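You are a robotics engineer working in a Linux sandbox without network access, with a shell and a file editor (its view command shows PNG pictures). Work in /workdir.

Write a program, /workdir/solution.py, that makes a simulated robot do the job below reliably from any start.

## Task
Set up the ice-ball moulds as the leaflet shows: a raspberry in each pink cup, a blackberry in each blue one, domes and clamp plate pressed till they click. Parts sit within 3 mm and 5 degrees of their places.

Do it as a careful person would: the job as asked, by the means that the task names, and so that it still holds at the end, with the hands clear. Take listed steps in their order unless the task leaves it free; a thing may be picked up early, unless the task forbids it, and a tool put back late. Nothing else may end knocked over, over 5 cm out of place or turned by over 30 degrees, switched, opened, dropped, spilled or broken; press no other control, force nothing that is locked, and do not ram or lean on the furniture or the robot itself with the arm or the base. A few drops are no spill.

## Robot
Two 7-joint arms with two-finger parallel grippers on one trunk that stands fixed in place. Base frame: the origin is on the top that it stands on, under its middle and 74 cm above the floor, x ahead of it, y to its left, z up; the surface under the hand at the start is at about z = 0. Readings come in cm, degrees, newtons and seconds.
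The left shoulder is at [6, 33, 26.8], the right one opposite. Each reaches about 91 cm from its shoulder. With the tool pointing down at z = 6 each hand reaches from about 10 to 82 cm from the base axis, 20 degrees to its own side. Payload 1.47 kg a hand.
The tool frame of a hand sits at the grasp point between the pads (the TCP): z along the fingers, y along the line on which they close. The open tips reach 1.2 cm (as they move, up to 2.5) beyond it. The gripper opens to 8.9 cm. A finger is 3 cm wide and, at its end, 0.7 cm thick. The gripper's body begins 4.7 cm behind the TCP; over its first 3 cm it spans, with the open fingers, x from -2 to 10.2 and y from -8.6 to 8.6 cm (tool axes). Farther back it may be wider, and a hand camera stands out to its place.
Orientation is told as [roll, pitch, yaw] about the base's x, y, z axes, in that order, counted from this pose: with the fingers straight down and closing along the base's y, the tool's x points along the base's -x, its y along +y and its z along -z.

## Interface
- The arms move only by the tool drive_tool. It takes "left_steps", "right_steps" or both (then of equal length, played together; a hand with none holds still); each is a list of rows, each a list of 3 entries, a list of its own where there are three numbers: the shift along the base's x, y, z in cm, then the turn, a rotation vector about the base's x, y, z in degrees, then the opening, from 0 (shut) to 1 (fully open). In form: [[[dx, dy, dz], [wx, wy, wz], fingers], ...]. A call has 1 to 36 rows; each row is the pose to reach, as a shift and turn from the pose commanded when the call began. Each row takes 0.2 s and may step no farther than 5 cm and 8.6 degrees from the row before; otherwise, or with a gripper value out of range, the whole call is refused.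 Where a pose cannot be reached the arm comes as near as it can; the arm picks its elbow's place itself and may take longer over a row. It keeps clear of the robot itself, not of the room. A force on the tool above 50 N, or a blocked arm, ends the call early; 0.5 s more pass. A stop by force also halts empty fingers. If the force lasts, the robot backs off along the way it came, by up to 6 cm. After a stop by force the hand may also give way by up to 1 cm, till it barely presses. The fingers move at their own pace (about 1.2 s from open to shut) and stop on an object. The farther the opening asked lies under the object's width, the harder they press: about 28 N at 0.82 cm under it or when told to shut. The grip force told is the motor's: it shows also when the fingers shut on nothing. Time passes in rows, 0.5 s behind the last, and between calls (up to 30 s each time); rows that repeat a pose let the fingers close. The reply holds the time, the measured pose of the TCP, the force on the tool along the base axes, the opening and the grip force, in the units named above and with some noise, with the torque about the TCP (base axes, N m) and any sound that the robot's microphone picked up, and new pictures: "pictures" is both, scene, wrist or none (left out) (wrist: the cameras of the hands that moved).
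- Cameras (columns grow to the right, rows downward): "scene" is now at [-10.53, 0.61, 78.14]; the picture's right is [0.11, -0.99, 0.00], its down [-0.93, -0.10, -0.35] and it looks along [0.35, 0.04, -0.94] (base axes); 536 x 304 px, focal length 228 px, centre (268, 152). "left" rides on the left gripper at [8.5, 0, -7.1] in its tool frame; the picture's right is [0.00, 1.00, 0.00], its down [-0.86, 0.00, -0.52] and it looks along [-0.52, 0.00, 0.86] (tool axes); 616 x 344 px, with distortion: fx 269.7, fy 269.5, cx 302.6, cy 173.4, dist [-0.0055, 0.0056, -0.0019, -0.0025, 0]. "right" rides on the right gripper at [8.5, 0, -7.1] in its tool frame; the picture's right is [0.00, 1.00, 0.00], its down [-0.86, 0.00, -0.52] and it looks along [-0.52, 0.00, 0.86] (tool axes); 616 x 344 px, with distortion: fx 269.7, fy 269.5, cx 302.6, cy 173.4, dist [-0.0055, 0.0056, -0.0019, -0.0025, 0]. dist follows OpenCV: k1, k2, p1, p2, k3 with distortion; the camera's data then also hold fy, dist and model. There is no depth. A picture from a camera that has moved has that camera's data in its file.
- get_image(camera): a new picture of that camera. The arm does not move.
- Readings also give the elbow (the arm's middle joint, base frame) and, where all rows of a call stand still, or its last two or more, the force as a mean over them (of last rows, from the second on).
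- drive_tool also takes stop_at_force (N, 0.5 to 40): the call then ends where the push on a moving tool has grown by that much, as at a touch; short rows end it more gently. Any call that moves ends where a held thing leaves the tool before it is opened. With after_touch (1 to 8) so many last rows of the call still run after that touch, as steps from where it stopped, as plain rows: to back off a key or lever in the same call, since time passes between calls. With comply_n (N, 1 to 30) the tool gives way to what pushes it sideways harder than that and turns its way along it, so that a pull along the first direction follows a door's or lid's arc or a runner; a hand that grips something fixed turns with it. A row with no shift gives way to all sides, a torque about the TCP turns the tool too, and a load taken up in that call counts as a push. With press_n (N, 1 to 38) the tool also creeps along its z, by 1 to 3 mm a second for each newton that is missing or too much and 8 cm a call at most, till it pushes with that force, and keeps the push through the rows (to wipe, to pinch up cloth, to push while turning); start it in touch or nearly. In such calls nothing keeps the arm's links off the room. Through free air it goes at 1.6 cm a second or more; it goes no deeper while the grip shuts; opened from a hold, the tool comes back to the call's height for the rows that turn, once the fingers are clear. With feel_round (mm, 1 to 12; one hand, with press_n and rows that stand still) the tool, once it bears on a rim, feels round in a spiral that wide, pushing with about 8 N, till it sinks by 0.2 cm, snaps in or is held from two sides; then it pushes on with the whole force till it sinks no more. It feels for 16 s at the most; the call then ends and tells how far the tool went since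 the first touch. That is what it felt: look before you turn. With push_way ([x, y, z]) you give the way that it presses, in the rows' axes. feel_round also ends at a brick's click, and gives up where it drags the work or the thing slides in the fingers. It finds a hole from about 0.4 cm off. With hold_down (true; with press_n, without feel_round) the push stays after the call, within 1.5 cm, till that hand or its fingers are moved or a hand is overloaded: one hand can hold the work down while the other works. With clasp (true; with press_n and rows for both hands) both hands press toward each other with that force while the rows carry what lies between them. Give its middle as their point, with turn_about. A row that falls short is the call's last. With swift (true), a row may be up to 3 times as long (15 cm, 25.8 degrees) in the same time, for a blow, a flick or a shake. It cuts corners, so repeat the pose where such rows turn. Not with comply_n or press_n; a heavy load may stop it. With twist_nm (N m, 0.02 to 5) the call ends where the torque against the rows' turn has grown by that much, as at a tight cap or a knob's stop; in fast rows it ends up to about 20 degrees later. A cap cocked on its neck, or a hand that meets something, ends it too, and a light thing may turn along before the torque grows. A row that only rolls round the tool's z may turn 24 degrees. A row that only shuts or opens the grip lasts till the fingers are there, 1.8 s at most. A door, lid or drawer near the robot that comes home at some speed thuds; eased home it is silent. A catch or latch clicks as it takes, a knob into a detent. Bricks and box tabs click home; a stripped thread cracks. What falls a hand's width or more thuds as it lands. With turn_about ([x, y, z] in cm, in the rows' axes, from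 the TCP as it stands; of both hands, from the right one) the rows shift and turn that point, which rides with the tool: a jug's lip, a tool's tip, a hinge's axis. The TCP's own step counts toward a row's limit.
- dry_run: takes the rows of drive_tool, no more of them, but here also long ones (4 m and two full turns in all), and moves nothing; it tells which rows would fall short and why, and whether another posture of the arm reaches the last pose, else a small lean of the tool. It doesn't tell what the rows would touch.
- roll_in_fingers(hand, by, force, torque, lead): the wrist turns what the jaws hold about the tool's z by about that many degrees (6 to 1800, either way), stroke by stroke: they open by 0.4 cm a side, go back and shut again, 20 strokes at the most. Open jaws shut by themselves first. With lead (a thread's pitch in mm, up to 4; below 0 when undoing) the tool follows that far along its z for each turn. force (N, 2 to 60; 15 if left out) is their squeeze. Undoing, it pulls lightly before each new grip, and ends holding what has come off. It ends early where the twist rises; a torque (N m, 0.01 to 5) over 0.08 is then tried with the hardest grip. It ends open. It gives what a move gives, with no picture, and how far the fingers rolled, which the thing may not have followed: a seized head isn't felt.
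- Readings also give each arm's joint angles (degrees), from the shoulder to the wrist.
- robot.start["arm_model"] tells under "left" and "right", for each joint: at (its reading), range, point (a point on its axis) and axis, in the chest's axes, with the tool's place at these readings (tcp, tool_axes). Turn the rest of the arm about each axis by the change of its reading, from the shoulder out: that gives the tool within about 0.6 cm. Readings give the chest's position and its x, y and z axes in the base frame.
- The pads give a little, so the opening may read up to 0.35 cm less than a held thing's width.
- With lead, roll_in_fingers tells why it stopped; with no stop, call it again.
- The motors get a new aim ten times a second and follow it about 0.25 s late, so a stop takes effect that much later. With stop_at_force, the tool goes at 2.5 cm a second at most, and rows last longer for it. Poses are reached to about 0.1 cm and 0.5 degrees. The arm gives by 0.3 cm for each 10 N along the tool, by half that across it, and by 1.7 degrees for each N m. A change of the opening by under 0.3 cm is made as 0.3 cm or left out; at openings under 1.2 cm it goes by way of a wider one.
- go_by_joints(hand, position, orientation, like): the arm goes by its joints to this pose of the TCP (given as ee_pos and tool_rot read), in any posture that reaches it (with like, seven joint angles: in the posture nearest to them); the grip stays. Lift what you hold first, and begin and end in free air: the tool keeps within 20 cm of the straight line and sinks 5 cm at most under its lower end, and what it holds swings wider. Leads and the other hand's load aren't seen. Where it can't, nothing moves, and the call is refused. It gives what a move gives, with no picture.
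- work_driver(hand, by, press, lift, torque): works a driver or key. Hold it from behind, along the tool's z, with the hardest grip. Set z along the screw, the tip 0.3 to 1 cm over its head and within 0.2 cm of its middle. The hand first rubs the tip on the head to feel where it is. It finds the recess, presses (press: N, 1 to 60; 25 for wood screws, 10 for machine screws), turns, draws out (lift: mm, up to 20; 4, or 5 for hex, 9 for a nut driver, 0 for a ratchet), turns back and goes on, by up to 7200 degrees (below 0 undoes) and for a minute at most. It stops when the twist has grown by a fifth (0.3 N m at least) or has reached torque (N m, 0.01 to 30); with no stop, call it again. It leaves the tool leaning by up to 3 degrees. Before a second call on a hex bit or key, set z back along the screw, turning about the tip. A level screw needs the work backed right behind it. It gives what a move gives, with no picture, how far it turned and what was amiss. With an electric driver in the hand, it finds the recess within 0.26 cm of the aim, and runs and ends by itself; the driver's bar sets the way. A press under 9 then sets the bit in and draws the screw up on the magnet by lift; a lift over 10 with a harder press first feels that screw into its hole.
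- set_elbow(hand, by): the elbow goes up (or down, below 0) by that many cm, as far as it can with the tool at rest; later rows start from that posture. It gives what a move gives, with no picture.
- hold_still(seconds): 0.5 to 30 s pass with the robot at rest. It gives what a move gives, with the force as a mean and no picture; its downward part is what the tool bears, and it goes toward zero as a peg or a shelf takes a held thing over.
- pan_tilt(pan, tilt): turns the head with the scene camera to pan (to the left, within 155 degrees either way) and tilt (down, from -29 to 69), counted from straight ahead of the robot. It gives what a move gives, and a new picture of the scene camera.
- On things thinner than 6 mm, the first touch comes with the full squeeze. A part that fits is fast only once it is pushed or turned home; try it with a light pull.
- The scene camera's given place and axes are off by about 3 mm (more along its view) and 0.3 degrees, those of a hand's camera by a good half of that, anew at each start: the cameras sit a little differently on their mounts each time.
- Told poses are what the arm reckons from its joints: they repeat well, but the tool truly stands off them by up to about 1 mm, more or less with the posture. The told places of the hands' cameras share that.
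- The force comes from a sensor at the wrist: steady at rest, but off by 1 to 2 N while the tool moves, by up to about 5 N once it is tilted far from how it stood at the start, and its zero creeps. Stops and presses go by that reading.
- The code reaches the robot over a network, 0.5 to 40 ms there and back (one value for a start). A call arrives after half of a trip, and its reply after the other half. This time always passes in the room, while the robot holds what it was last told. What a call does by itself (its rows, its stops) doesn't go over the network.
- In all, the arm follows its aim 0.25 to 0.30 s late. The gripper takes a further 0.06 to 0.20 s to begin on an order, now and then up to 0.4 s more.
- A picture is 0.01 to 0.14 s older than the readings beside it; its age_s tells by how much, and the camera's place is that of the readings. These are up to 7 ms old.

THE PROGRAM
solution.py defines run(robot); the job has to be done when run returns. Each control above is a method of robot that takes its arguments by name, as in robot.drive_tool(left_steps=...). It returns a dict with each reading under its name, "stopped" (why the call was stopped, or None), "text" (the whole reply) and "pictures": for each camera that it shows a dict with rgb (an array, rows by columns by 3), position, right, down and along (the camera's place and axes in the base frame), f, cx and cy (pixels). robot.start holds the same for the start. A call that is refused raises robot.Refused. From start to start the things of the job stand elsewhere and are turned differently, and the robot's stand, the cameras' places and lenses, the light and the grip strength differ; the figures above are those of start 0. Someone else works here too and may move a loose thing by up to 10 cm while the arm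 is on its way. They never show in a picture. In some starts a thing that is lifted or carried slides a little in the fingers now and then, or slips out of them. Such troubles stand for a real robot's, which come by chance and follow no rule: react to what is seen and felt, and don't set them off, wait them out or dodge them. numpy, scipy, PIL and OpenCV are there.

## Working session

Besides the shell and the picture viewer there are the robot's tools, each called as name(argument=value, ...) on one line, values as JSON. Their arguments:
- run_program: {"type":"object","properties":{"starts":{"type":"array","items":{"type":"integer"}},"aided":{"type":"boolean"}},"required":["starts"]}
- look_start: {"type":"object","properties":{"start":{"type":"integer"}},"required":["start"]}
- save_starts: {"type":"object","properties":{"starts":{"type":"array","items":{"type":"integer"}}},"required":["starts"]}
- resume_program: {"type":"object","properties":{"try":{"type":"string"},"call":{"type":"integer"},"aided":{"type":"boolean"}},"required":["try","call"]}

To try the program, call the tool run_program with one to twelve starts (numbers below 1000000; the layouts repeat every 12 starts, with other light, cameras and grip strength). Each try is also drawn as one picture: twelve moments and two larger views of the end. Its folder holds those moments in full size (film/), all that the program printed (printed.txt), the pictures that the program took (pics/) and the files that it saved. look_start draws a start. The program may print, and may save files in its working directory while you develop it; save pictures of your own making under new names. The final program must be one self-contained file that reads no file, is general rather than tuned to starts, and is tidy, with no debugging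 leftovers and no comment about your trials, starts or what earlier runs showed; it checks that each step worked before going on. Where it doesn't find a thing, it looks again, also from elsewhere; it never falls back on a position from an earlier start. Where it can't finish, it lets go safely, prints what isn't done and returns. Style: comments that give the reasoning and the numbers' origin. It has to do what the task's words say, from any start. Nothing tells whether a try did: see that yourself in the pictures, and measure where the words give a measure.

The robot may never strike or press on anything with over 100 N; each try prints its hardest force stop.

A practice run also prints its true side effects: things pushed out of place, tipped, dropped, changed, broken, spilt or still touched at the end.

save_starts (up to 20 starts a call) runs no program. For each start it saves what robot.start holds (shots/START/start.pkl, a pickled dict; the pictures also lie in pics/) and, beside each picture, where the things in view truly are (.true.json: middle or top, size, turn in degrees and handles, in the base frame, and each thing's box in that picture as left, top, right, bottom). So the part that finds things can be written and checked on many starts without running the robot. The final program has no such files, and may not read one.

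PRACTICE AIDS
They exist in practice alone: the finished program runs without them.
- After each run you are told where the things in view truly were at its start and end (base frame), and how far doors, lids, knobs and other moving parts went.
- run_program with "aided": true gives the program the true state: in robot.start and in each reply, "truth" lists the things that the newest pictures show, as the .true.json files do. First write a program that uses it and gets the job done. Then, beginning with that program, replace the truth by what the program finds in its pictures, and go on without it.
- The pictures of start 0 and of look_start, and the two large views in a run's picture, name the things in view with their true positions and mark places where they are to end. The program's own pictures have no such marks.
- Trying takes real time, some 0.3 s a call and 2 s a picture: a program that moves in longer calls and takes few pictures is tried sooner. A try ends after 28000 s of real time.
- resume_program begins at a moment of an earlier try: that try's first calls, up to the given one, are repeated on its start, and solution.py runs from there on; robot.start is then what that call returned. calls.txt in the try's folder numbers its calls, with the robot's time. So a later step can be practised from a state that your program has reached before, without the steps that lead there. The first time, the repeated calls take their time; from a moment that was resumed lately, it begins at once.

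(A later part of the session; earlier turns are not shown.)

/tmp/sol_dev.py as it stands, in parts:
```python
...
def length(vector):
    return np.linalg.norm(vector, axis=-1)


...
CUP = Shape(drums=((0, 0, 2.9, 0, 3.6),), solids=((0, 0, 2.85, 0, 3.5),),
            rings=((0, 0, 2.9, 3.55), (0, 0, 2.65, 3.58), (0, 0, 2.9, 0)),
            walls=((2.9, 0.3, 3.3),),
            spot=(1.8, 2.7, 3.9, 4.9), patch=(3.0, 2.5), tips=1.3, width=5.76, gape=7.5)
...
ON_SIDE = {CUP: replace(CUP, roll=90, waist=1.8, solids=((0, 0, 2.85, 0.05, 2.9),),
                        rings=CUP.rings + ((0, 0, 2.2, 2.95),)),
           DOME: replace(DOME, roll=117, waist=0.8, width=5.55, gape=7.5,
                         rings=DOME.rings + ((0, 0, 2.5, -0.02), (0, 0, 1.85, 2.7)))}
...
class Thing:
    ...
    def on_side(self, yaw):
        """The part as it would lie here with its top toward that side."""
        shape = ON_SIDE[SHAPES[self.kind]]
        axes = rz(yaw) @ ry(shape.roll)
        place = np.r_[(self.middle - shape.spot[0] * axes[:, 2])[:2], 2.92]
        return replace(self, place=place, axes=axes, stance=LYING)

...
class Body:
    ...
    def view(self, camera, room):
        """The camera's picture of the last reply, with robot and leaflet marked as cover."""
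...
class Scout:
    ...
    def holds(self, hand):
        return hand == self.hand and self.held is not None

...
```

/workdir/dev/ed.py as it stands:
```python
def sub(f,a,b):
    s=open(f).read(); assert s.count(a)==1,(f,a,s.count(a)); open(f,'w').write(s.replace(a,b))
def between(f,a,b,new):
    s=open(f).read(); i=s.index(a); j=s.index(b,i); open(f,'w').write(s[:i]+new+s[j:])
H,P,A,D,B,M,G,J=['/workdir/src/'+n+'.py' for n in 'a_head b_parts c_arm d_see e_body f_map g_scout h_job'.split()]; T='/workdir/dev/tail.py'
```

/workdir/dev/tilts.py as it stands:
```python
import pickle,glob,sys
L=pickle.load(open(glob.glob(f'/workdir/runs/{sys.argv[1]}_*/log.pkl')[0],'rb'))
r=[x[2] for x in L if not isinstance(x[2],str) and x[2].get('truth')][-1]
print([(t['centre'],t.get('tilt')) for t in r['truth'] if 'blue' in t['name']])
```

```bash
cd /workdir; sed -n 1,290p src/h_job.py
```

```text
# ---------------------------------------------------------------------------------------------
# The job.

TILTS = (0, 15, -15, 30, 45, 55)   # a leaning hand reaches parts close to the robot itself


def grip_pose(shape, yaw, tilt):
    """The TCP's place from the part's origin, and the tool's axes, for a grip on the part.

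    The fingers close on the part's axis.  If they lean, their lower corner comes near that axis;
    for a berry so near that the piece of them that dips into the bowl is centred in it.
    """
    axes, most = tool_axes(yaw, tilt), 1.5 if shape is BERRY else 0.8
    aside = -np.clip(tilt / 27, -most, most)
    height = shape.tips + (1.5 - np.abs(aside)) * np.abs(np.sin(np.radians(tilt)))
    return (np.multiply.outer(height, UP) - aside[..., None] * axes[..., 0]
            - tip_reach(shape.width) * axes[..., 2]), axes


def station_place(place, axes, height=RISE):
    """The place that lies so much higher than a pose, back along the fingers."""
    return place + height * axes[..., 2] / axes[..., 2:, 2]


def release_place(held, seat):
    """Where a part is let go: in its seat, or a berry as deep in the cup as the fingers go."""
    if seat.shape is not BERRY:
        return seat.place
    leaning = -held.axes[2, 2] < np.cos(np.radians(BERRY.lean - 3))
    tips = ((finger_hulls(BERRY.width)[0] - held.place) @ held.axes[:, 2]).min()
    return np.r_[seat.place[:2], (BOWL_REACH if leaning else LEDGE_REACH) - tips]


def carrying_pose(held, place, axes):
    """The tool's pose that gives a held part this pose."""
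    tool = axes @ held.axes.T
    return place - tool @ held.place, tool


def righting(part, grip):
    """The tilt at which the hand would hold a part most nearly upright, and the lean's cosine."""
    tilts = np.arange(-30, 56, 5.0)   # beyond these the camera, or the wrist, meets the table
    top = (-1 if part.stance == INVERTED else 1) * part.axes[:, 2] @ grip.axes
    cosines = tool_axes(0 * tilts, tilts)[:, 2] @ top
    return tilts[cosines.argmax()], cosines.max()


@dataclass
class Station:
    """A posture in free air, and the pose that is reached from it on a straight line."""
    cost: float
    posture: np.ndarray
    place: np.ndarray
    axes: np.ndarray

    def cost_from(self, posture):
        """The cost with that of carrying a load here, which may slip on a long way."""
        return self.cost + travel(posture, self.posture) / 100


class Job(Scout):

    def __init__(self, robot):
        super().__init__(robot)
        self.source = None    # for a part on its way: where it was gripped, and how it stood
        self.way_out = None   # the place that the hand came down from, while it is down
        self.gape = None      # the opening that frees the fingers down there
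        self.trying = None    # the hand and posture of the present attempt
        self.failed = []      # those of the attempts that were blocked

    # ----------------------------------------------------------------------------- planning

    def stations(self, hand, space, places, axes, away):
        """Stations for the poses, each `away` from its pose, the best first."""
        arm = self.body.arms[hand]
        outer, index = arm.postures(places + away, axes)
        inner, reached = arm.solve(outer, places[index], axes[index])
        good = reached & (travel(outer, inner) < 50)
        outer, inner, index = outer[good], inner[good], index[good]
        slack = space.slack(np.stack([outer, (outer + inner) / 2, inner])).min(0)
        costs = arm.strain(inner) + 4 * ramp(slack, 2, 0) ** 2
        for who, posture in self.failed:
            costs += 4 * (who == hand) * ramp(travel(outer, posture), 45, 15)
        return [Station(costs[k], outer[k], places[index[k]], axes[index[k]])
                for k in np.argsort(costs) if slack[k] > 0]

    def grip_space(self, hand, thing):
        drums = self.map.obstacles(but=thing)
        return self.space(hand, thing.shape.gape, drums, floor=-9, alone=True)

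    def grips(self, hand, thing, tilt):
        """Stations from which the hand can come down on a part along its fingers."""
        shape = thing.shape
        if thing.toppled:   # the tips go 1 beyond its axis
            axes = tool_axes(thing.yaw + np.array([0, 180]), np.full(2, tilt))
            offsets = shape.waist * thing.axes[:, 2] + (1 - tip_reach(shape.width)) * axes[..., 2]
        else:
            yaws = thing.yaw + np.arange(0, 360, 15.0)
            offsets, axes = grip_pose(shape, yaws, 0 * yaws + tilt)
        if shape is BERRY and thing.kind in self.map.fumbled:
            offsets -= 0.45 * UP   # it may lie on its side now, and is safer taken round its middle
        found = self.stations(hand, self.grip_space(hand, thing), thing.place + offsets, axes,
                              station_place(0, axes))
        if tilt:   # the part then leaves on a slant, and must not meet its neighbours
            others, corners = self.map.obstacles(but=thing) + MAST, np.vstack(thing.hulls())
            steps = np.arange(1, RISE)[:, None, None]
            found = [station for station in found
                     if drum_gaps(station_place(corners, station.axes, steps), others).min() > 0.3]
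        for station in found:
            station.cost += travel(self.body.joints(hand), station.posture) / 250
            if shape.slab:   # taken square, so that the camera looks over a side
                station.cost += abs(wrapped(heading(station.axes[:, 1]) - thing.yaw, 90)) / 45
        return found

    def settings(self, hand, held, seat, but=None):
        """Stations from which the held part can be lowered onto its seat."""
        turns = np.arange(0, 360, 90.0 if held.shape.slab else 15.0)
        goal = release_place(held, seat)
        places, axes = carrying_pose(held, goal, seat.axes @ rz(turns))
        # What lies under the seat, and the flat of the tray, cannot meet the fingers.
        drums = [drum for drum in self.map.obstacles(but) if length(drum[:2] - seat.place[:2]) > 2
                 and drum[4] > seat.place[2] + held.shape.tips - 0.3]
        space = self.space(hand, held.shape.width + 1.3, drums, floor=-9, alone=True)
        away = np.tile((RISE - goal[2]) * UP, (len(turns), 1))
        found = self.stations(hand, space, places, axes, away)
        outward = (seat.place - self.map.tray.place)[:2] / length(WELLS[0])
        for station in found:
            # From beyond the tray's middle, the post would hide a well from the camera.
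            if seat.shape is not PLATE:
                station.cost += 2.5 * ramp(outward @ station.axes[:2, 0], 0.3, -0.9)
        return found

    def standing_room(self, hand, part, grip):
        """Where to stand up a part that was gripped as it lay: a station, and the part there."""
        held, room = in_frame(part, grip.place, grip.axes), self.map.room
        yaws = np.arange(0, 360, 15.0)
        axes = tool_axes(yaws, 0 * yaws + righting(part, grip)[0])
        # It comes down on the edge of its foot; if it leans by less than 45, it falls upright.
        corners = np.vstack(held.hulls()) @ np.swapaxes(axes, -1, -2)
        offsets = -(axes @ held.middle) * (1, 1, 0) - corners[..., 2:].min(1) * UP
        drums = self.map.obstacles(but=part)
        space = self.space(hand, part.shape.gape, drums, floor=-9, alone=True)
        spots = room.grid(7).reshape(-1, 3)
        spots = spots[(drum_gaps(spots, drums + MAST) > part.shape.spot[3] + 3)
                      & (room.gaps(spots) > 15) & room.on_table(spots, 10)]
        # Within 20 of the mast or an arm's foot, the hand could not come at it from every side.
        cramped = ramp(drum_gaps(spots, MAST + self.feet), 20, 0)
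        for spot in spots[np.argsort(length(spots - part.place) + 100 * cramped)[:12]]:
            found = self.stations(hand, space, spot + offsets, axes, station_place(0, axes))
            if found:
                best = min(found, key=lambda station: station.cost_from(grip.posture))
                yaw = from_frame(held, best.place, best.axes).yaw
                return best, Thing(part.kind, spot, rz(yaw), score=0.4, doubt=1.0)
        return None

    def choose_righting(self, thing):
        """Like `choose`, for a part that is not upright.

        The hand swings by 85 degrees at the most, so an inverted cup takes two goes.  So does a
        part in a tight place, which is first carried off in any grip that there is room for.
        """
        # With a tilt below zero, the camera sees which end of a cup is its mouth.
        grips = [(grip.cost + tilt / 30 - 10 * righting(thing, grip)[1], hand, grip)
                 for hand, tilt in product(HANDS, TILTS + (-30,))
                 for grip in self.grips(hand, thing, tilt)]
        for _, hand, grip in sorted(grips, key=lambda entry: entry[0])[:10]:
            if self.standing_room(hand, thing, grip):
                return hand, thing, grip
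        return None

    def choose(self, seat):
        """The hand, part and grip with which picking up and setting down are easiest, or None."""
        best, least, settings, things = None, np.inf, {}, self.map.of_kind(seat.kind)
        for thing in things:
            if thing.stance != UPRIGHT:
                return self.choose_righting(thing)
        things = [thing for thing in things if thing.perched] or things   # it is in the way
        lean = seat.shape.lean
        tilts = {tilt: abs(tilt - lean) / 12 + 6 * (abs(tilt) < lean) for tilt in TILTS}
        for tilt, thing, hand in product(sorted(tilts, key=tilts.get), things, HANDS):
            cost = (tilts[tilt] + 2 * (1 - thing.score) + thing.doubt + 1.5 * (hand != self.hand)
                    + 4 * self.map.mistakes(thing))
            for grip in self.grips(hand, thing, tilt) if cost < least else ():
                # A round part is held alike from whichever side it is taken.
                turn = thing.shape.slab and round(heading(grip.axes[:, 1]) - thing.yaw) % 90
                if (hand, tilt, turn) not in settings:
                    held = in_frame(thing, grip.place, grip.axes)
                    settings[hand, tilt, turn] = self.settings(hand, held, seat, but=thing)
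                total = cost + grip.cost + min((setting.cost_from(grip.posture) for setting
                                                in settings[hand, tilt, turn]), default=np.inf)
                if total < least:
                    best, least = (hand, thing, grip), total
        return best

    # ----------------------------------------------------------------------------- short moves

    def lower(self, place, axes, step=0.5):
        """Goes to a pose, `step` in a row, and stops at a touch; returns whether there was one."""
        body = self.body
        if self.way_out is None:
            self.way_out = body.pose(self.hand)[0]
        stopped = body.drive(self.hand, place, axes, step=step, stop_at_force=TOUCH)
        if stopped and self.held:
            self.check_hold()
        if 'out of reach' in body.readings['text']:
            raise Blocked(f'the {self.hand} hand does not get there')
        return bool(stopped)

    def rise(self):
        """Goes back up the way that the hand came down."""
        if self.way_out is not None:
            place, self.way_out = self.way_out, None
            self.body.drive(self.hand, place, step=1.5)

    def release(self):
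        self.body.drive(self.hand, width=self.gape, rest=2)
        self.held = None

    def squeezes(self, count):
        """Readings of the grip force: a faint one drowns in their 0.3 N of noise."""
        yield self.body.squeeze(self.hand)
        for _ in range(count - 1):
            self.body.drive(self.hand)
            yield self.body.squeeze(self.hand)

    def check_hold(self):
        """Raises Trouble if the fingers no longer feel the part.  Empty ones read 0.2 N at most."""
        if self.held.shape is BERRY:
            holds = any(squeeze > 0.35 for squeeze in self.squeezes(8))
        else:
            holds = self.body.squeeze(self.hand) > 5
        if not holds:
            kind, self.held = self.held.kind, None
            self.map.fumbled.add(kind)
            raise Trouble(f'the {kind} is not in the fingers')

    # ----------------------------------------------------------------------------- picking up

    def pinpoint(self, view, thing, span, fallen=False):
        """The part's exact pose in a close picture, or None if it is not there."""
        others = [other for other in self.map.stack() + self.map.loose if other is not thing]
        blockers, thing = drums_of(others, 'solids'), thing.upright()
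        found, share = fit(view, [thing], blockers,
                           level_freedoms(span, 7 * span * bool(thing.shape.slab)))
        # A part shows some 0.8 of its edges in its true pose, and up to 0.5 in a wrong one.
        if fallen and share < 0.6 and thing.shape in ON_SIDE and not thing.perched:
            lying, more = fit_on_side(view, thing, blockers)
            if more > max(share + 0.08, 0.47):
                return lying
        if fallen and thing.shape is CUP and not shows_bowl(view, found):
            found.stance = INVERTED
        return found if share > 0.3 else None

    def sight(self, thing):
        """Looks down on the part that the hand has come for, and corrects its place in the map."""
        view = self.picture(self.hand)
        cover = view.cover.copy()
        self.look(view)
        view.cover = cover
        near = [other for other in self.map.of_kind(thing.kind)
                if length((other.middle - thing.middle)[:2]) < 2.2 + thing.toppled]
        if not near:
            raise Trouble(f'the {thing.kind} is not where it was seen')
        part = self.pinpoint(view, near[0], 1.0, fallen=thing.kind in self.map.fumbled)
        self.map.loose.remove(near[0])
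        if not part:
            self.map.mistaken.append(near[0].place)
            raise Blocked(f'what was taken for a {thing.kind} does not look like one from close by')
        self.map.loose.append(part)
        if part.stance != thing.stance or part.toppled * abs(wrapped(part.yaw - thing.yaw)) > 20:
            raise Trouble(f'the {thing.kind} is {part.stance} and needs another grip')
        return part

    def close_on(self, shape):
        """Grips firmly, or a berry just enough: it weighs 0.05 N, and 7 N would dent it."""
        body, hand = self.body, self.hand
        if shape is not BERRY:
            body.drive(hand, width=shape.width - 0.9, rest=3)
            return body.squeeze(hand) > 5 and abs(body.width(hand) - shape.width) < 0.25
        # A berry is 1.9 to 2.2 across and gives 1 N for each half millimetre.  The fingers make
        # so small a step only by way of a wider opening.
        for width in np.arange(2.21, 1.75, -0.05):
            body.drive(hand, width=2.7, rest=1)
            body.drive(hand, width=width, rest=3)
            squeeze = body.squeeze(hand)
            if squeeze > 1.2 or squeeze > 0.35 and np.mean(list(self.squeezes(4))) > 0.7:
                return True
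        return False

    def pick(self, seat):
```

```bash
cd /workdir; sed -n 291,560p src/h_job.py; cat dev/res.py dev/build.py
```

```text
        body = self.body
        choice = self.choose(seat)
        if not choice:
            self.look_closer([thing.place for thing in self.map.of_kind(seat.kind)])
            raise Trouble(f'no hand has room to bring a {seat.kind} to its place')
        hand, thing, grip = choice
        self.hand, self.gape, self.trying = hand, thing.shape.gape, (hand, grip.posture)
        self.take(hand)
        body.drive(hand, width=self.gape)
        self.go(hand, grip.posture)

        part = self.sight(thing)
        turn = rz(wrapped(part.yaw - thing.yaw, 90) * bool(part.shape.slab or part.toppled))
        place, axes = part.place + turn @ (grip.place - thing.place), turn @ grip.axes
        way = np.linspace(station_place(place, axes), place, 4)
        postures, reached = body.arms[hand].solve(np.tile(body.joints(hand), (4, 1)), way, axes)
        if not reached.all() or self.grip_space(hand, part).slack(postures).min() < -0.3:
            raise Blocked(f'there is no room for the hand at the {part.kind}')
        body.drive(hand, way[0], axes)
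        if self.lower(place, axes):
            self.map.fumbled.add(part.kind)
            raise Blocked(f'the hand was stopped on its way down to the {part.kind}')

        # Seen flat from between the fingers, its place is less exact than from above; still less
        # so if it has fallen and leans on something.
        between = part if part.toppled else self.pinpoint(self.picture(hand), part, 0.8)
        play = 1.0 if part.kind in self.map.fumbled and part.shape is not BERRY else 0.5
        if not between or length(between.place - part.place) > play:
            raise Blocked(f'the {part.kind} is not between the fingers')
        if not self.close_on(part.shape):
            self.map.fumbled.add(part.kind)
            raise Blocked(f'the fingers did not close on the {part.kind} as they should')
        self.map.loose.remove(part)
        self.source = Station(0, grip.posture, place, axes), part
        self.held = in_frame(part, *body.pose(hand))
        self.held.place[1] = 0   # the fingers centre it
        self.rise()
        self.check_hold()

    def put_back(self):
        """Stands the held part on the table again.  Let go, it stands upright."""
        hand, (grip, part) = self.hand, self.source
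        if part.kind in self.map.fumbled and part.shape is not BERRY:   # it may have lain badly
            grip, part = self.standing_room(hand, part, grip) or self.source
        self.take(hand)
        self.go(hand, grip.posture)
        self.body.drive(hand, station_place(grip.place, grip.axes), grip.axes)
        if self.lower(station_place(grip.place, grip.axes, 2), grip.axes):
            raise Trouble(f'the place to put the {part.kind} back on is not free')
        self.lower(grip.place + 0.15 * UP, grip.axes, GENTLE)
        self.gape = self.held.shape.gape
        self.release()
        self.source = None
        self.map.loose.append(part)
        self.rise()

    # ----------------------------------------------------------------------------- setting down

    def measure_plate(self, view):
        """Measures how the held plate has slid and turned in the fingers."""
        place, axes = self.body.pose(self.hand)
        sink, shift = np.r_[UP, 0, 0, 0], np.r_[np.cross(axes[:, 1], UP), 0, 0, 0]
        spin, lean = np.r_[0, 0, 0, UP], np.r_[0, 0, 0, axes[:, 1]]
        found = from_frame(self.held, place, axes)
        for freedoms in ([0.8 * sink, 0.4 * shift, 9 * spin],
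                         [0.2 * sink, 0.2 * shift, spin, 5 * lean]):
            found, share = fit(view, [found], [], freedoms)
        if share > 0.4:
            self.held = in_frame(found, place, axes)

    def aim(self, part):
        """Looks at the tray; returns the held part's seat and the tool's pose there."""
        view = self.picture(self.hand)
        self.check_hold()
        if part.shape is PLATE:
            self.measure_plate(view)
        now = from_frame(self.held, *self.body.pose(self.hand))
        view.hide(now.hulls(), wholly=True)
        if not self.map.track_tray(view):
            self.map.tray.doubt = LOST
            raise Blocked('the tray is not to be seen under the hand')
        seat = self.map.seated(part)
        turn = wrapped(now.yaw - seat.yaw, 90) if part.shape is PLATE else 0
        return (seat, *carrying_pose(self.held, release_place(self.held, seat), rz(now.yaw - turn)))

    def carry(self, seat):
        """Takes the held part to a station over its seat."""
        hand = self.hand
        found = sorted(self.settings(hand, self.held, seat),
                       key=lambda station: station.cost_from(self.body.joints(hand)))
        if not found:
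            self.trying = hand, self.source[0].posture
            raise Misfit(f'held as it is, the {seat.kind} cannot be brought to its place')
        self.trying = hand, found[0].posture
        self.take(hand)
        # A berry is not carried over the other cups: from a wrong one it could not be taken back.
        shunned = [(*cup.place[:2], 2.2, 0, 99) for cup in self.map.stack() if seat.shape is BERRY
                   and cup.shape is CUP and length((cup.place - seat.place)[:2]) > 2]
        try:
            self.go(hand, found[0].posture, shunned=shunned)
        except Blocked:
            self.go(hand, found[0].posture)

    def enter(self, shape, place, axes):
        """Lowers the held part the last bit, by touch; returns whether it has got in."""
        body, hand = self.body, self.hand
        if shape is BERRY:
            touched = self.lower(place, axes, GENTLE)
            if body.pose(hand)[0][2] > place[2] + 0.9:   # the fingers stand on the cup's rim
                return False
            if touched:
                body.drive(hand, body.pose(hand)[0] + 0.15 * UP)
            return True
        # A part that stops half as high as the rim or peg that it has to pass is caught on that.
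        caught, clicks = place[2] + {CUP: 0.55, DOME: 0.4, PLATE: 0.6}[shape], body.clicks
        for _ in range(1 + (shape is CUP)):   # a cup that only brushed the rim then goes on
            if not self.lower(place - 0.4 * UP, axes, GENTLE):
                return False
            if body.pose(hand)[0][2] < caught:
                return True
        # A round part then feels its way in.  The plate must not: it would push the domes over.
        if shape is not PLATE:
            body.drive(hand, rest=2, press_n=8, feel_round=4, push_way=[0, 0, -1])
            self.check_hold()
        return body.pose(hand)[0][2] < caught or body.clicks > clicks

    def set_down(self, part):
        body, hand, shape = self.body, self.hand, part.shape
        expected = self.map.seated(part)
        self.carry(expected)
        seat, place, axes = self.aim(part)
        if length(seat.place - expected.place) > 1.5:
            raise Trouble('the tray has been moved')
        body.drive(hand, np.r_[place[:2], body.pose(hand)[0][2]], axes)

        # It is aimed again from just above the rim, or the spouts, that it has to pass.
        hover = {CUP: 1.9, BERRY: 2.2, DOME: 1.5, PLATE: 2.7}[shape] * UP
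        clicks = body.clicks
        for _ in range(3):
            if self.lower(place + hover, axes):
                raise Misfit(f'the {part.kind} met something above its place')
            expected, (seat, place, axes) = seat, self.aim(part)
            if length(seat.place - expected.place) > 0.8:
                raise Trouble('the tray has been moved')
            self.lower(place + hover, axes)
            # Inside a cup the fingers open no more than they must.
            self.gape = body.width(hand) + (0.35 if shape is BERRY else 1.3)
            if self.enter(shape, place, axes):
                break
        else:
            raise Misfit(f'the {part.kind} does not go down into its place')
        if shape in (DOME, PLATE):
            self.press(clicks)
        self.release()
        if shape is BERRY:   # open fingers that rub on the bowl would lift the light cup
            body.drive(hand, width=self.gape - 0.3, rest=1)
        self.rise()
        if not self.look_after(part, clicked=shape in (DOME, PLATE)):
            raise Trouble(f'the {part.kind} is not to be seen in its place')

    def press(self, clicks):
        """Presses the held part straight down, ever harder, until it clicks."""
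        body, hand = self.body, self.hand
        unloaded = body.force(hand)
        for force in (10, 16, 22, 28, 33, 38, 38):
            if body.clicks > clicks:
                return
            # Under load the arm bends sideways, 0.015 for each newton, and would drag the tray.
            sideways = (body.force(hand) - unloaded) * (1, 1, 0)
            body.drive(hand, body.pose(hand)[0] + 0.015 * sideways, rest=4, press_n=force,
                       push_way=[0, 0, -1])
        if body.clicks == clicks:
            raise Misfit(f'the {self.held.kind} did not click')

    def look_after(self, part, clicked=False, fallen=False):
        """Looks down from the hand that has just held the part; returns whether that is set up.

        A berry that has fallen into its cup is as it should be.  Anything else that has fallen
        counts as loose, to be taken again and set down properly.
        """
        self.body.drive(self.hand, width=FULL_WIDTH)
        view = self.picture(self.hand)
        if clicked or self.map.shows_seated(view, part):
            if not fallen or part.shape is BERRY:
                self.map.laid.append(part)
            elif part.shape is DOME:   # too pale to be found on the tray by its silhouette
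                self.map.loose.append(replace(self.map.seated(part), perched=True))
        self.look(view)
        return part in self.map.laid

    # ----------------------------------------------------------------------------- the steps

    def recover(self, trouble):
        """Gets the hand up and clear after a trouble, so that the step can start over."""
        if isinstance(trouble, Blocked):
            self.failed.append(self.trying)
        if self.held:
            with suppress(Trouble):
                self.check_hold()
        if not self.held and self.way_out is not None:
            self.release()
        self.rise()
        if self.held and isinstance(trouble, Misfit):
            self.put_back()

    def bring(self, part):
        """Does one step of the leaflet, starting over where something goes wrong."""
        trouble = None
        for _ in range(16):
            try:
                if trouble:
                    self.recover(trouble)
                if self.source and not self.held:   # it has left the fingers, right here
                    self.source = None
                    if self.look_after(part, fallen=True):
                        return
                self.find('tray')
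                if not self.held:
                    self.find(part.kind)
                    self.pick(self.map.seated(part))
                if self.held.stance != UPRIGHT:
                    raise Misfit(f'the {part.kind} has to be turned first')
                self.set_down(part)
                self.source = None
                return
            except NotFound:
                raise
            except Trouble as new:
                trouble = new
                print(f'{part.kind}: {trouble}')
        raise Trouble(f'the {part.kind} could not be put in its place')

    def leave(self):
        """Lets go of what is held, where it came from, and takes both hands clear."""
        with suppress(Trouble):
            self.recover(Misfit())
        for hand in HANDS if self.map.room.table else ():
            with suppress(Trouble):
                self.park(hand)


def leaflet_steps():
    """The parts in the leaflet's order, with their poses in the tray's frame.

    Seen from before the leaflet, pink is far right and near left, blue on the other diagonal.
    """
    layers = ((('pink cup', 'blue cup'), WELL_FLOOR), (('raspberry', 'blackberry'), BERRY_SEAT),
              (('dome', 'dome'), DOME_SEAT))
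    return [Thing(kinds[well % 2], np.r_[WELLS[well], z]) for kinds, z in layers
            for well in range(4)] + [Thing('clamp plate', PLATE_SEAT * UP)]


STEPS = leaflet_steps()


def run(robot):
    job = Job(robot)
    try:
        job.find_all()
        for part in STEPS:
            job.bring(part)
    except Trouble as trouble:
        left = ', '.join(part.kind for part in STEPS if part not in job.map.laid)
        print(f'Stopped, as {trouble}.  Not done: {left}.')
    job.leave()
# ---- dev only: goes on from a moment of an earlier try
_FROM,_LAID,_FUM='045_start69',3,{'blue cup'}
def _run(robot):
    L=_pk.load(open(f'/workdir/runs/{_FROM}/log.pkl','rb')); now=robot.start
    def full(rep): return dict(rep,pictures={c:dict(p,rgb=cv2.imdecode(p['rgb'],1)) for c,p in rep['pictures'].items()})
    robot.start=full(L[0][2]); job=Job(robot); b,m=job.body,job.map
    V=[b.view(c,m.room) for c in ('scene',)+HANDS]
    for n in range(1,9):
        if L[n][0]=='pan_tilt': b.readings=full(L[n][2]); V.append(b.view('scene',m.room))
    m.room.find_leaflet(V); m.room.find_table(V)
    for v in V: m.track_tray(v)
    b.readings=now; m.laid=STEPS[:_LAID]; m.fumbled=set(_FUM)
    for h in HANDS: b.asked[h]=b.width(h)
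    job.find(STEPS[_LAID].kind)
    try: job.bring(STEPS[_LAID])
    except Trouble as t: print('STOP',t)
    job.leave()
"""build.py [tail]: src/*.py -> solution.py (with dev/<tail>.py appended for dev runs)"""
import glob,sys
def source(): return ''.join(open(f).read() for f in sorted(glob.glob('/workdir/src/*.py'))).rstrip()+'\n'
def module(tail=None):
    import types
    s=source()+(open(f'/workdir/dev/{tail}.py').read() if tail else '')
    open('/tmp/sol_dev.py','w').write(s)
    m=types.ModuleType('sol'); sys.modules['sol']=m; exec(compile(s,'/tmp/sol_dev.py','exec'),m.__dict__); return m
if __name__=='__main__':
    s=source()+''.join('\n\n'+open(f'/workdir/dev/{t}.py').read() for t in sys.argv[1:])
    compile(s,'solution.py','exec'); open('/workdir/solution.py','w').write(s); print(len(s.splitlines()),'lines')
```

```bash
cd /workdir; cat > /tmp/e1.py <<'EOF'
exec(open('/workdir/dev/ed.py').read())
sub(J,'''        self.map.loose.append(part)
        if part.stance != thing.stance or''','''        if thing.toppled and part.shape is ON_SIDE[CUP]:
            # Seen flatter than 30 degrees, mouth and foot look alike; the earlier look then holds.
            ray, top = view.eye - part.middle, part.axes[:, 2]
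            if abs(top @ ray) < 0.5 * length(ray) and top @ thing.axes[:, 2] < 0:
                part = part.on_side(part.yaw + 180)
        self.map.loose.append(part)
        if part.stance != thing.stance or''')
EOF
python3 /tmp/e1.py; python3 dev/build.py tail res; cat dev/tail.py | head -60
```

```text
2160 lines
# ---- dev only: logging of calls, truth and fits
import pickle as _pk, time as _tm, traceback as _tb, os as _os, builtins as _bi
_NAMES={'blue mould cup':'blue cup','pink mould cup':'pink cup','frosted dome':'dome','large blackberry':'blackberry','large raspberry':'raspberry','teal clamp plate':'clamp plate','white mould tray':'tray'}
_D=[]
def _p(*a): _D.append(' '.join(map(str,a)))
def print(*a):
    _p(f'#{_R.n} !!',*a)
    if 'on purpose' not in str(a[0]): _bi.print(f'#{_R.n}',*[str(x).split(': ',1)[-1][:75] if 'Traceback' not in str(x) and 'File' not in str(x) else x for x in a])
class _Rec:
    def __init__(s,r): s._r=r; s.start=r.start; s.Refused=r.Refused; s.log=[('start',{},s._slim(r.start))]; s.truth=r.start.get('truth',[]); s.n=0; s.t=0
    def _slim(s,rep):
        rep=dict(rep); rep.pop('text',0); rep['pictures']={c:dict(p,rgb=cv2.imencode('.png',p['rgb'])[1]) for c,p in (rep.get('pictures') or {}).items()}; return rep
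    def __getattr__(s,name):
        def call(**kw):
            s.n+=1
            try: rep=getattr(s._r,name)(**kw)
            except s.Refused as e:
                s.log.append((name,kw,str(e))); _p(f'   #{s.n} REFUSED',name,str(e)[:200]); raise
            s.log.append((name,kw,s._slim(rep)))
            s.t=rep.get('time_s',s.t)
            if rep.get('pictures') and 'truth' in rep: s.truth=rep['truth']
            h=kw.get('hand') or ('left' if 'left_steps' in kw else 'right')
            odd=[f'{k}={str(v)[:90]}' for k,v in rep.items() if v and (k in('stopped','heard') or 'reach' in k or 'short' in k)]
            if name=='go_by_joints':
                a=Arm(s.start,h); c=a.centres(np.array([rep[h+'_joint angles'],kw['like']]),np.zeros((1,4))); d=length(c[0]-c[1]).max()
                if d>4: odd.append(f"POSTURE off {d:.0f}cm like {np.round(kw['like'])} by {np.round(np.array(rep[h+'_joint angles'])-kw['like'])}")
            if 'feel_round' in kw: odd.append('FEEL '+str(rep.get(f'the {h} tool went since the first touch')))
            if odd or 'press_n' in kw: _p(f'   #{s.n}',name[:5],kw.get('press_n',''),rep[h+'_ee_pos'],'F',rep[h+'_ft_force'],'w',rep[h+'_gripper_width'],*[o.replace('the force on the tool changed by as much as was asked','touch').split('; the comm')[0] for o in odd])
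            return rep
        return call
def _err(t):
    c=[x for x in _R.truth if _NAMES.get(x['name'])==t.kind]
    if not c: return ''
    x=min(c,key=lambda x:length(np.array(x['centre'][:2])-t.place[:2])); mid=t.place+t.axes[:,2]*x['size'][2]/2
    return f"err {np.round(mid-x['centre'],2)}"+(f" yaw {wrapped(t.yaw-x['yaw'],90):.1f}" if t.shape.slab else '')+(f" TILT {x['tilt']}" if x.get('tilt',0)>2 else '')
def _wrap(owner,name,after=None,before=None):
    f=owner[name] if isinstance(owner,dict) else getattr(owner,name)
    def g(*a,**k):
        if before: before(*a,**k)
        r=f(*a,**k)
        if after: after(r,*a,**k)
        return r
    if isinstance(owner,dict): owner[name]=g
    else: setattr(owner,name,g)
_wrap(globals(),'fit_on_side',lambda r,*a:_p(f'     #{_R.n} on side {r[1]:.2f} yaw {r[0].yaw:.0f}',_err(r[0])))
_wrap(globals(),'fit',lambda r,v,th,*a:0 if th[0].toppled else _p(f'     #{_R.n} fit {r[0].kind} {r[1]:.2f} s{v.scale(r[0].place):.0f} d{np.round(r[0].place-th[0].place,2)}'+(f' dyaw {wrapped(r[0].yaw-th[0].yaw):.1f}' if r[0].shape.slab else ''),_err(r[0]) if r[1]>.3 else '') if r[1]>0 else 0)
_wrap(Job,'choose',lambda r,s,seat:r and _p(f'  #{_R.n} choose',r[0],r[1].place.round(1),f'score {r[1].score:.2f} cost {r[2].cost:.1f} tilt {np.degrees(np.arcsin(r[2].axes[2,0])):.0f}',r[2].posture.round(),_err(r[1])))
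_wrap(Job,'bring',before=lambda s,p:_p(f'#{_R.n} t={_R.t:.0f} ===',p.kind,p.place))
def _inhand(r,s,v):
    c=[x for x in _R.truth if _NAMES.get(x['name'])==s.held.kind]; P,A=s.body.pose(s.hand); now=from_frame(s.held,P,A)
    if not c: return
    x=min(c,key=lambda x:length(np.array(x['centre'])-now.place)); mid=now.place+now.axes[:,2]*x['size'][2]/2
    _p(f'     #{_R.n} inhand true-believed (tool)',np.round((x['centre']-mid)@A,2),'tilt',x.get('tilt',0))
_wrap(Job,'aim',_inhand)
_wrap(Job,'close_on',lambda r,s,sh:_p(f'     #{_R.n} closed ask {s.body.asked[s.hand]:.2f}',s.body.width(s.hand),s.body.squeeze(s.hand),r))
_wrap(Job,'lower',lambda r,s,place,axes,step=.5:_p(f'     #{_R.n} gentle',s.held and s.held.kind,r,f'over {s.body.pose(s.hand)[0][2]-place[2]-.4:.2f}') if step<.5 else 0)
def _seated(r,m,v,part):
    h,rad=part.shape.patch; c,sh=v.share(COLOURS[part.kind],m.seated(part).place+np.vstack([circle(rad*k,h,16) for k in(.75,1)]))
    _p(f'     #{_R.n} seated {part.kind} {r} shown {sh.mean():.2f} colour {c[sh].mean() if sh.any() else 0:.2f}')
_wrap(Map,'shows_seated',_seated)
```

resume_program(try="045_start69", call=101, aided=true)

```text
start 69: the program ran to its end; ended at 327 s after 60 calls; force stops 0; side effects: none; picture: runs/048_start69/film.png
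truly, at the start (base frame, cm): white mould tray middle [24.6, -9.6, 3.5], turned -52.0 degrees; pink mould cup middle [9.4, 15.5, 1.8], turned -77.0 degrees; large raspberry middle [-7.1, 12.8, 1.6], turned -45.0 degrees; pink mould cup middle [11.9, 3.0, 1.8], turned 21.0 degrees; large raspberry middle [-3.5, 9.1, 1.6], turned 5.0 degrees; large blackberry middle [0.2, 12.8, 1.6], turned 55.0 degrees; blue mould cup middle [-9.5, 26.5, 1.8], turned 36.0 degrees; large blackberry middle [-3.5, 16.5, 1.6], turned 105.0 degrees; frosted dome middle [13.8, -23.1, 2.3], turned 134.0 degrees; frosted dome middle [39.5, -32.2, 2.3], turned 122.0 degrees; frosted dome middle [41.2, -48.3, 2.3], turned 105.0 degrees; frosted dome middle [33.6, -23.0, 2.3], turned -73.0 degrees; teal clamp plate middle [64.6, -35.2, 1.7], turned 11.0 degrees; leaflet middle [52.3, 2.4, 13.3], turned -36.0 degrees
truly, at the end (base frame, cm): white mould tray middle [24.6, -9.6, 3.5], turned -52.0 degrees; pink mould cup middle [30.7, -10.4, 2.2], turned -99.0 degrees; large raspberry middle [-7.1, 12.8, 1.6], turned -45.0 degrees; pink mould cup middle [18.6, -8.8, 2.2], turned 89.0 degrees; large raspberry middle [-3.5, 9.1, 1.6], turned 5.0 degrees; blue mould cup middle [23.8, -15.8, 2.2], turned 89.0 degrees; large blackberry middle [0.2, 12.8, 1.6], turned 55.0 degrees; blue mould cup middle [25.3, -3.5, 2.2], turned -47.0 degrees; large blackberry middle [-3.5, 16.5, 1.6], turned 105.0 degrees; frosted dome middle [13.8, -23.1, 2.3], turned 134.0 degrees; frosted dome middle [39.5, -32.2, 2.3], turned 122.0 degrees; frosted dome middle [41.2, -48.3, 2.3], turned 105.0 degrees; frosted dome middle [33.6, -23.0, 2.3], turned -73.0 degrees; teal clamp plate middle [64.6, -35.2,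 1.7], turned 11.0 degrees
#18 the blue cup is on its side and needs another grip
#26 the blue cup has to be turned first
#60 END t=327 cpu 13
```

```bash
cd /workdir; python3 dev/tilts.py 048; grep -v "fit tray\|fit fingers" runs/048_start69/detail.txt | cut -c1-170 | head -50; sed -n 60,100p dev/tail.py; cat dev/res.py | head -3; git -C /workdir status 2>/dev/null | head -2
```

```text
[([23.8, -15.8, 2.2], 0), ([25.3, -3.5, 2.2], 0)]
  #3 route 4
  #4 route 3
   #6 REFUSED go_by_joints it found no way there; nothing moved
  #10 survey done; missing [] [('blackberry', -4.2, 16.6, 0.84, 1.2), ('dome', 32.5, -22.8, 0.81, 1.4), ('dome', 38.3, -31.9, 0.8, 1.5), ('dome', 39.9, -47.9, 0.77, 1.6),
#10 t=220 === blue cup [ 4.3 -4.3  0.4]
  #10 choose left [-20.1   0.7   0. ] score 0.63 cost 2.1 tilt -15 [140.   5.  -3. 127. -15.  57. -48.] err [-0.95 -0.57 -1.1 ] TILT 90
  #13 route 3
     #18 fit blue cup 0.29 s13 d[-0.2   0.82  0.  ] 
     #18 on side 0.66 yaw 4 err [ 0.24 -0.    0.02] TILT 90
#18 !! blue cup: the blue cup is on its side and needs another grip
  #18 choose left [-20.7   1.2   2.9] score 0.92 cost 5.1 tilt 15 [137.   7.  -2. 124. -11.  61. 146.] err [ 0.24 -0.    0.02] TILT 90
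     #22 fit blue cup 0.23 s12 d[-0.04  0.04  0.  ] 
     #22 on side 0.79 yaw -175 err [ 0.05 -0.02  0.02] TILT 90
     #25 closed ask 4.86 5.76 22.9 True
#26 !! blue cup: the blue cup has to be turned first
     #31 gentle blue cup False over -0.44
  #33 choose left [-24.6   6.6   0. ] score 0.40 cost 0.3 tilt -15 [138.  11.   0. 119.   1.  66.   3.] err [-5.52  5.28 -1.1 ] TILT 90
     #37 fit blue cup 0.78 s12 d[-0.03 -0.06  0.  ] err [0.07 0.08 0.  ]
     #40 fit blue cup 0.50 s20 d[0.07 0.13 0.  ] err [0.15 0.22 0.  ]
     #41 closed ask 4.86 5.76 23.3 True
  #42 route 4
     #47 inhand true-believed (tool) [ 0.05  0.02 -0.03] tilt 0
     #50 inhand true-believed (tool) [ 0.08 -0.04  0.01] tilt 0
   #52 drive  [23.85, -15.68, 4.13] F [-0.2, 0.6, 0.8] w 5.76 stopped=stopped in row 16 (left hand): touch; the 
     #52 gentle blue cup True over 0.00
     #56 seated blue cup True shown 1.00 colour 1.00
  #56 route 3
#60 !! END t=327 cpu 13
_wrap(Map,'shows_seated',_seated)
_wrap(Scout,'survey',lambda r,s,*e:_p(f'  #{_R.n} survey done; missing',s.map.missing(),[(t.kind,*t.place[:2].round(1).tolist(),round(float(t.score),2),round(float(t.doubt),1)) for t in s.map.loose]))
_wrap(Route,'postures',lambda r,*a:_p(f'  #{_R.n} route',r and len(r)) if r is None or len(r)>2 else 0)
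_run=run
def run(robot):
    global _R
    _R=_Rec(robot); t=_tm.process_time()
    try: _run(_R)
    except Exception: print(_tb.format_exc()[-700:])
    finally:
        print(f'END t={_R.t:.0f} cpu {_tm.process_time()-t:.0f}')
        open('detail.txt','w').write('\n'.join(_D)+'\n'); _pk.dump(_R.log,open('log.pkl','wb'))
# ---- dev only: goes on from a moment of an earlier try
_FROM,_LAID,_FUM='045_start69',3,{'blue cup'}
def _run(robot):
```

```bash
cd /workdir; grep "===\|!!" runs/044_start10/detail.txt | head; grep "===" runs/041_start10/detail.txt | head -6; sed -i "s/^_FROM,_LAID,_FUM=.*/_FROM,_LAID,_FUM='041_start10',3,{'blue cup'}/" dev/res.py; python3 dev/build.py tail res
```

```text
#1 t=212 === blue cup [ 4.3 -4.3  0.4]
#5 !! blue cup: the blue cup is upside down and needs another grip
#13 !! blue cup: the blue cup has to be turned first
#25 !! blue cup: the blue cup is on its side and needs another grip
#32 !! blue cup: the blue cup has to be turned first
#69 !! END t=350 cpu 18
#27 t=45 === pink cup [4.3 4.3 0.4]
#59 t=109 === blue cup [-4.3  4.3  0.4]
#79 t=146 === pink cup [-4.3 -4.3  0.4]
#99 t=182 === blue cup [ 4.3 -4.3  0.4]
2160 lines
```

resume_program(try="041_start10", call=112, aided=true)

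```text
start 10: the program ran to its end; ended at 362 s after 81 calls; force stops 0; side effects: none; picture: runs/049_start10/film.png
truly, at the start (base frame, cm): white mould tray middle [32.2, -14.8, 3.5], turned 88.0 degrees; pink mould cup middle [29.0, 1.0, 1.8], turned 139.0 degrees; large raspberry middle [23.5, 27.3, 1.6], turned -89.0 degrees; pink mould cup middle [17.6, 4.9, 1.8], turned -122.0 degrees; large raspberry middle [23.6, 22.1, 1.6], turned -39.0 degrees; blue mould cup middle [43.1, 17.0, 1.8], turned -92.0 degrees; large blackberry middle [28.8, 22.3, 1.6], turned 11.0 degrees; blue mould cup middle [13.0, 16.0, 1.8], turned -164.0 degrees; large blackberry middle [28.7, 27.5, 1.6], turned 61.0 degrees; frosted dome middle [15.7, -21.4, 2.3], turned 19.0 degrees; frosted dome middle [44.4, -31.6, 2.3], turned 3.0 degrees; frosted dome middle [26.2, -29.7, 2.3], turned -59.0 degrees; leaflet middle [62.6, -18.8, 13.3], turned -101.0 degrees; square berry dish middle [26.2, 24.8, 0.5], turned -89.0 degrees
truly, at the end (base frame, cm): white mould tray middle [32.2, -14.8, 3.5], turned 88.0 degrees; pink mould cup middle [36.4, -19.3, 2.2], turned 137.0 degrees; large raspberry middle [23.5, 27.3, 1.6], turned -89.0 degrees; pink mould cup middle [28.0, -10.6, 2.2], turned 132.0 degrees; large raspberry middle [23.6, 22.1, 1.6], turned -39.0 degrees; blue mould cup middle [36.7, -10.6, 2.2], turned -78.0 degrees; large blackberry middle [28.8, 22.3, 1.6], turned 11.0 degrees; blue mould cup middle [27.7, -19.1, 2.2], turned 168.0 degrees; large blackberry middle [28.7, 27.5, 1.6], turned 61.0 degrees; frosted dome middle [15.7, -21.4, 2.3], turned 19.0 degrees; frosted dome middle [44.4, -31.6, 2.3], turned 3.0 degrees; frosted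 dome middle [30.0, -41.5, 2.3], turned -103.0 degrees; frosted dome middle [26.2, -29.7, 2.3], turned -59.0 degrees; teal clamp plate middle [25.9, -56.5, 1.7], turned 74.0 degrees
#5 the blue cup is upside down and needs another grip
#13 the blue cup has to be turned first
#25 the blue cup is on its side and needs another grip
#32 the blue cup has to be turned first
#58 the blue cup is not in the fingers
#81 END t=362 cpu 16
```

```bash
cd /workdir; python3 dev/tilts.py 049; grep -v "fit tray\|fit fingers" runs/049_start10/detail.txt | cut -c1-170 | tail -32; python3 dev/build.py; awk 'length>100' solution.py | wc -l; python3 -m pyflakes solution.py 2>&1 | head; grep -n -i "start\b\|trial\|earlier run" solution.py | grep "#" | head -20
```

```text
[([36.7, -10.6, 2.2], 0), ([27.7, -19.1, 2.2], 0)]
     #18 gentle blue cup False over -0.48
  #20 choose left [29.8  3.8  0. ] score 0.40 cost 0.5 tilt 0 [ 51.  -9.   0. 145.   0.  44. -19.] err [-6.9  14.41 -0.4 ]
  #21 route 3
     #25 fit blue cup 0.29 s12 d[-0.45  0.04  0.  ] 
     #25 on side 0.51 yaw -165 err [-0.06 -0.    0.02] TILT 90
#25 !! blue cup: the blue cup is on its side and needs another grip
  #25 choose left [31.2  5.3  2.9] score 0.84 cost 1.4 tilt -30 [ 77. -14.  -2. 152. -41.  51. -61.] err [-0.06 -0.    0.02] TILT 90
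     #28 fit blue cup 0.41 s12 d[-1.12 -0.26  0.  ] err [-1.18 -0.27 -1.1 ] TILT 90
     #28 on side 0.69 yaw -165 err [-0.15  0.    0.02] TILT 90
     #31 closed ask 4.86 5.77 27.3 True
#32 !! blue cup: the blue cup has to be turned first
  #32 route 4
   #36 REFUSED go_by_joints it found no way there; nothing moved
     #43 gentle blue cup False over -0.41
  #45 choose left [29.8  3.8  0. ] score 0.40 cost 0.5 tilt 0 [ 51.  -9.  -0. 145.   0.  44.  21.] err [ 0.3  -0.99 -1.1 ] TILT 90
  #46 route 4
     #53 fit blue cup 0.79 s13 d[ 0.09 -0.09  0.  ] err [0.   0.06 0.  ]
     #56 fit blue cup 0.49 s20 d[-0.11  0.01  0.  ] err [-0.11  0.07  0.  ]
     #57 closed ask 4.86 5.8 23.1 True
   #58 drive  [29.76, 3.87, 10.78] F [0.1, 0.1, 0.3] w 4.87 stopped=stopped in row 6 (left hand): the held thing left the tool
#58 !! blue cup: the blue cup is not in the fingers
     #60 seated blue cup False shown 0.00 colour 0.00
  #60 choose left [31.3  3.   0. ] score 0.80 cost 0.0 tilt 0 [ 50.  -6.   0. 142.  -0.  44.  20.] err [-0.14  0.15  0.  ]
     #63 fit blue cup 0.79 s13 d[ 0.15 -0.09  0.  ] err [0.   0.06 0.  ]
     #66 fit blue cup 0.54 s20 d[-0.08  0.09  0.  ] err [-0.08  0.15  0.  ]
     #67 closed ask 4.86 5.8 22.8 True
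     #70 inhand true-believed (tool) [-0.01 -0.02 -0.02] tilt 0
     #73 inhand true-believed (tool) [ 0.   -0.08 -0.06] tilt 0
   #75 drive  [27.73, -19.04, 3.89] F [0.1, 0.4, 0.4] w 5.8 stopped=stopped in row 15 (left hand): touch; the 
     #75 gentle blue cup True over -0.01
     #79 seated blue cup True shown 1.00 colour 1.00
#81 !! END t=362 cpu 16
2068 lines
0
python3.13: No module named pyflakes
727:        # Both frames have x to the right and y to the back as one faces the leaflet.  They start
939:    most = (25, 25, 12, 5)[len(freedoms) - 1]   # some 15000 trials at the most
1400:        # Straight up is free: the hands start before the leaflet, which leans away from them.
```

```bash
cd /workdir; rm -rf dev/src_050; cp -r src dev/src_050; cp solution.py dev/final_050.py
```

```text
(no output)
```

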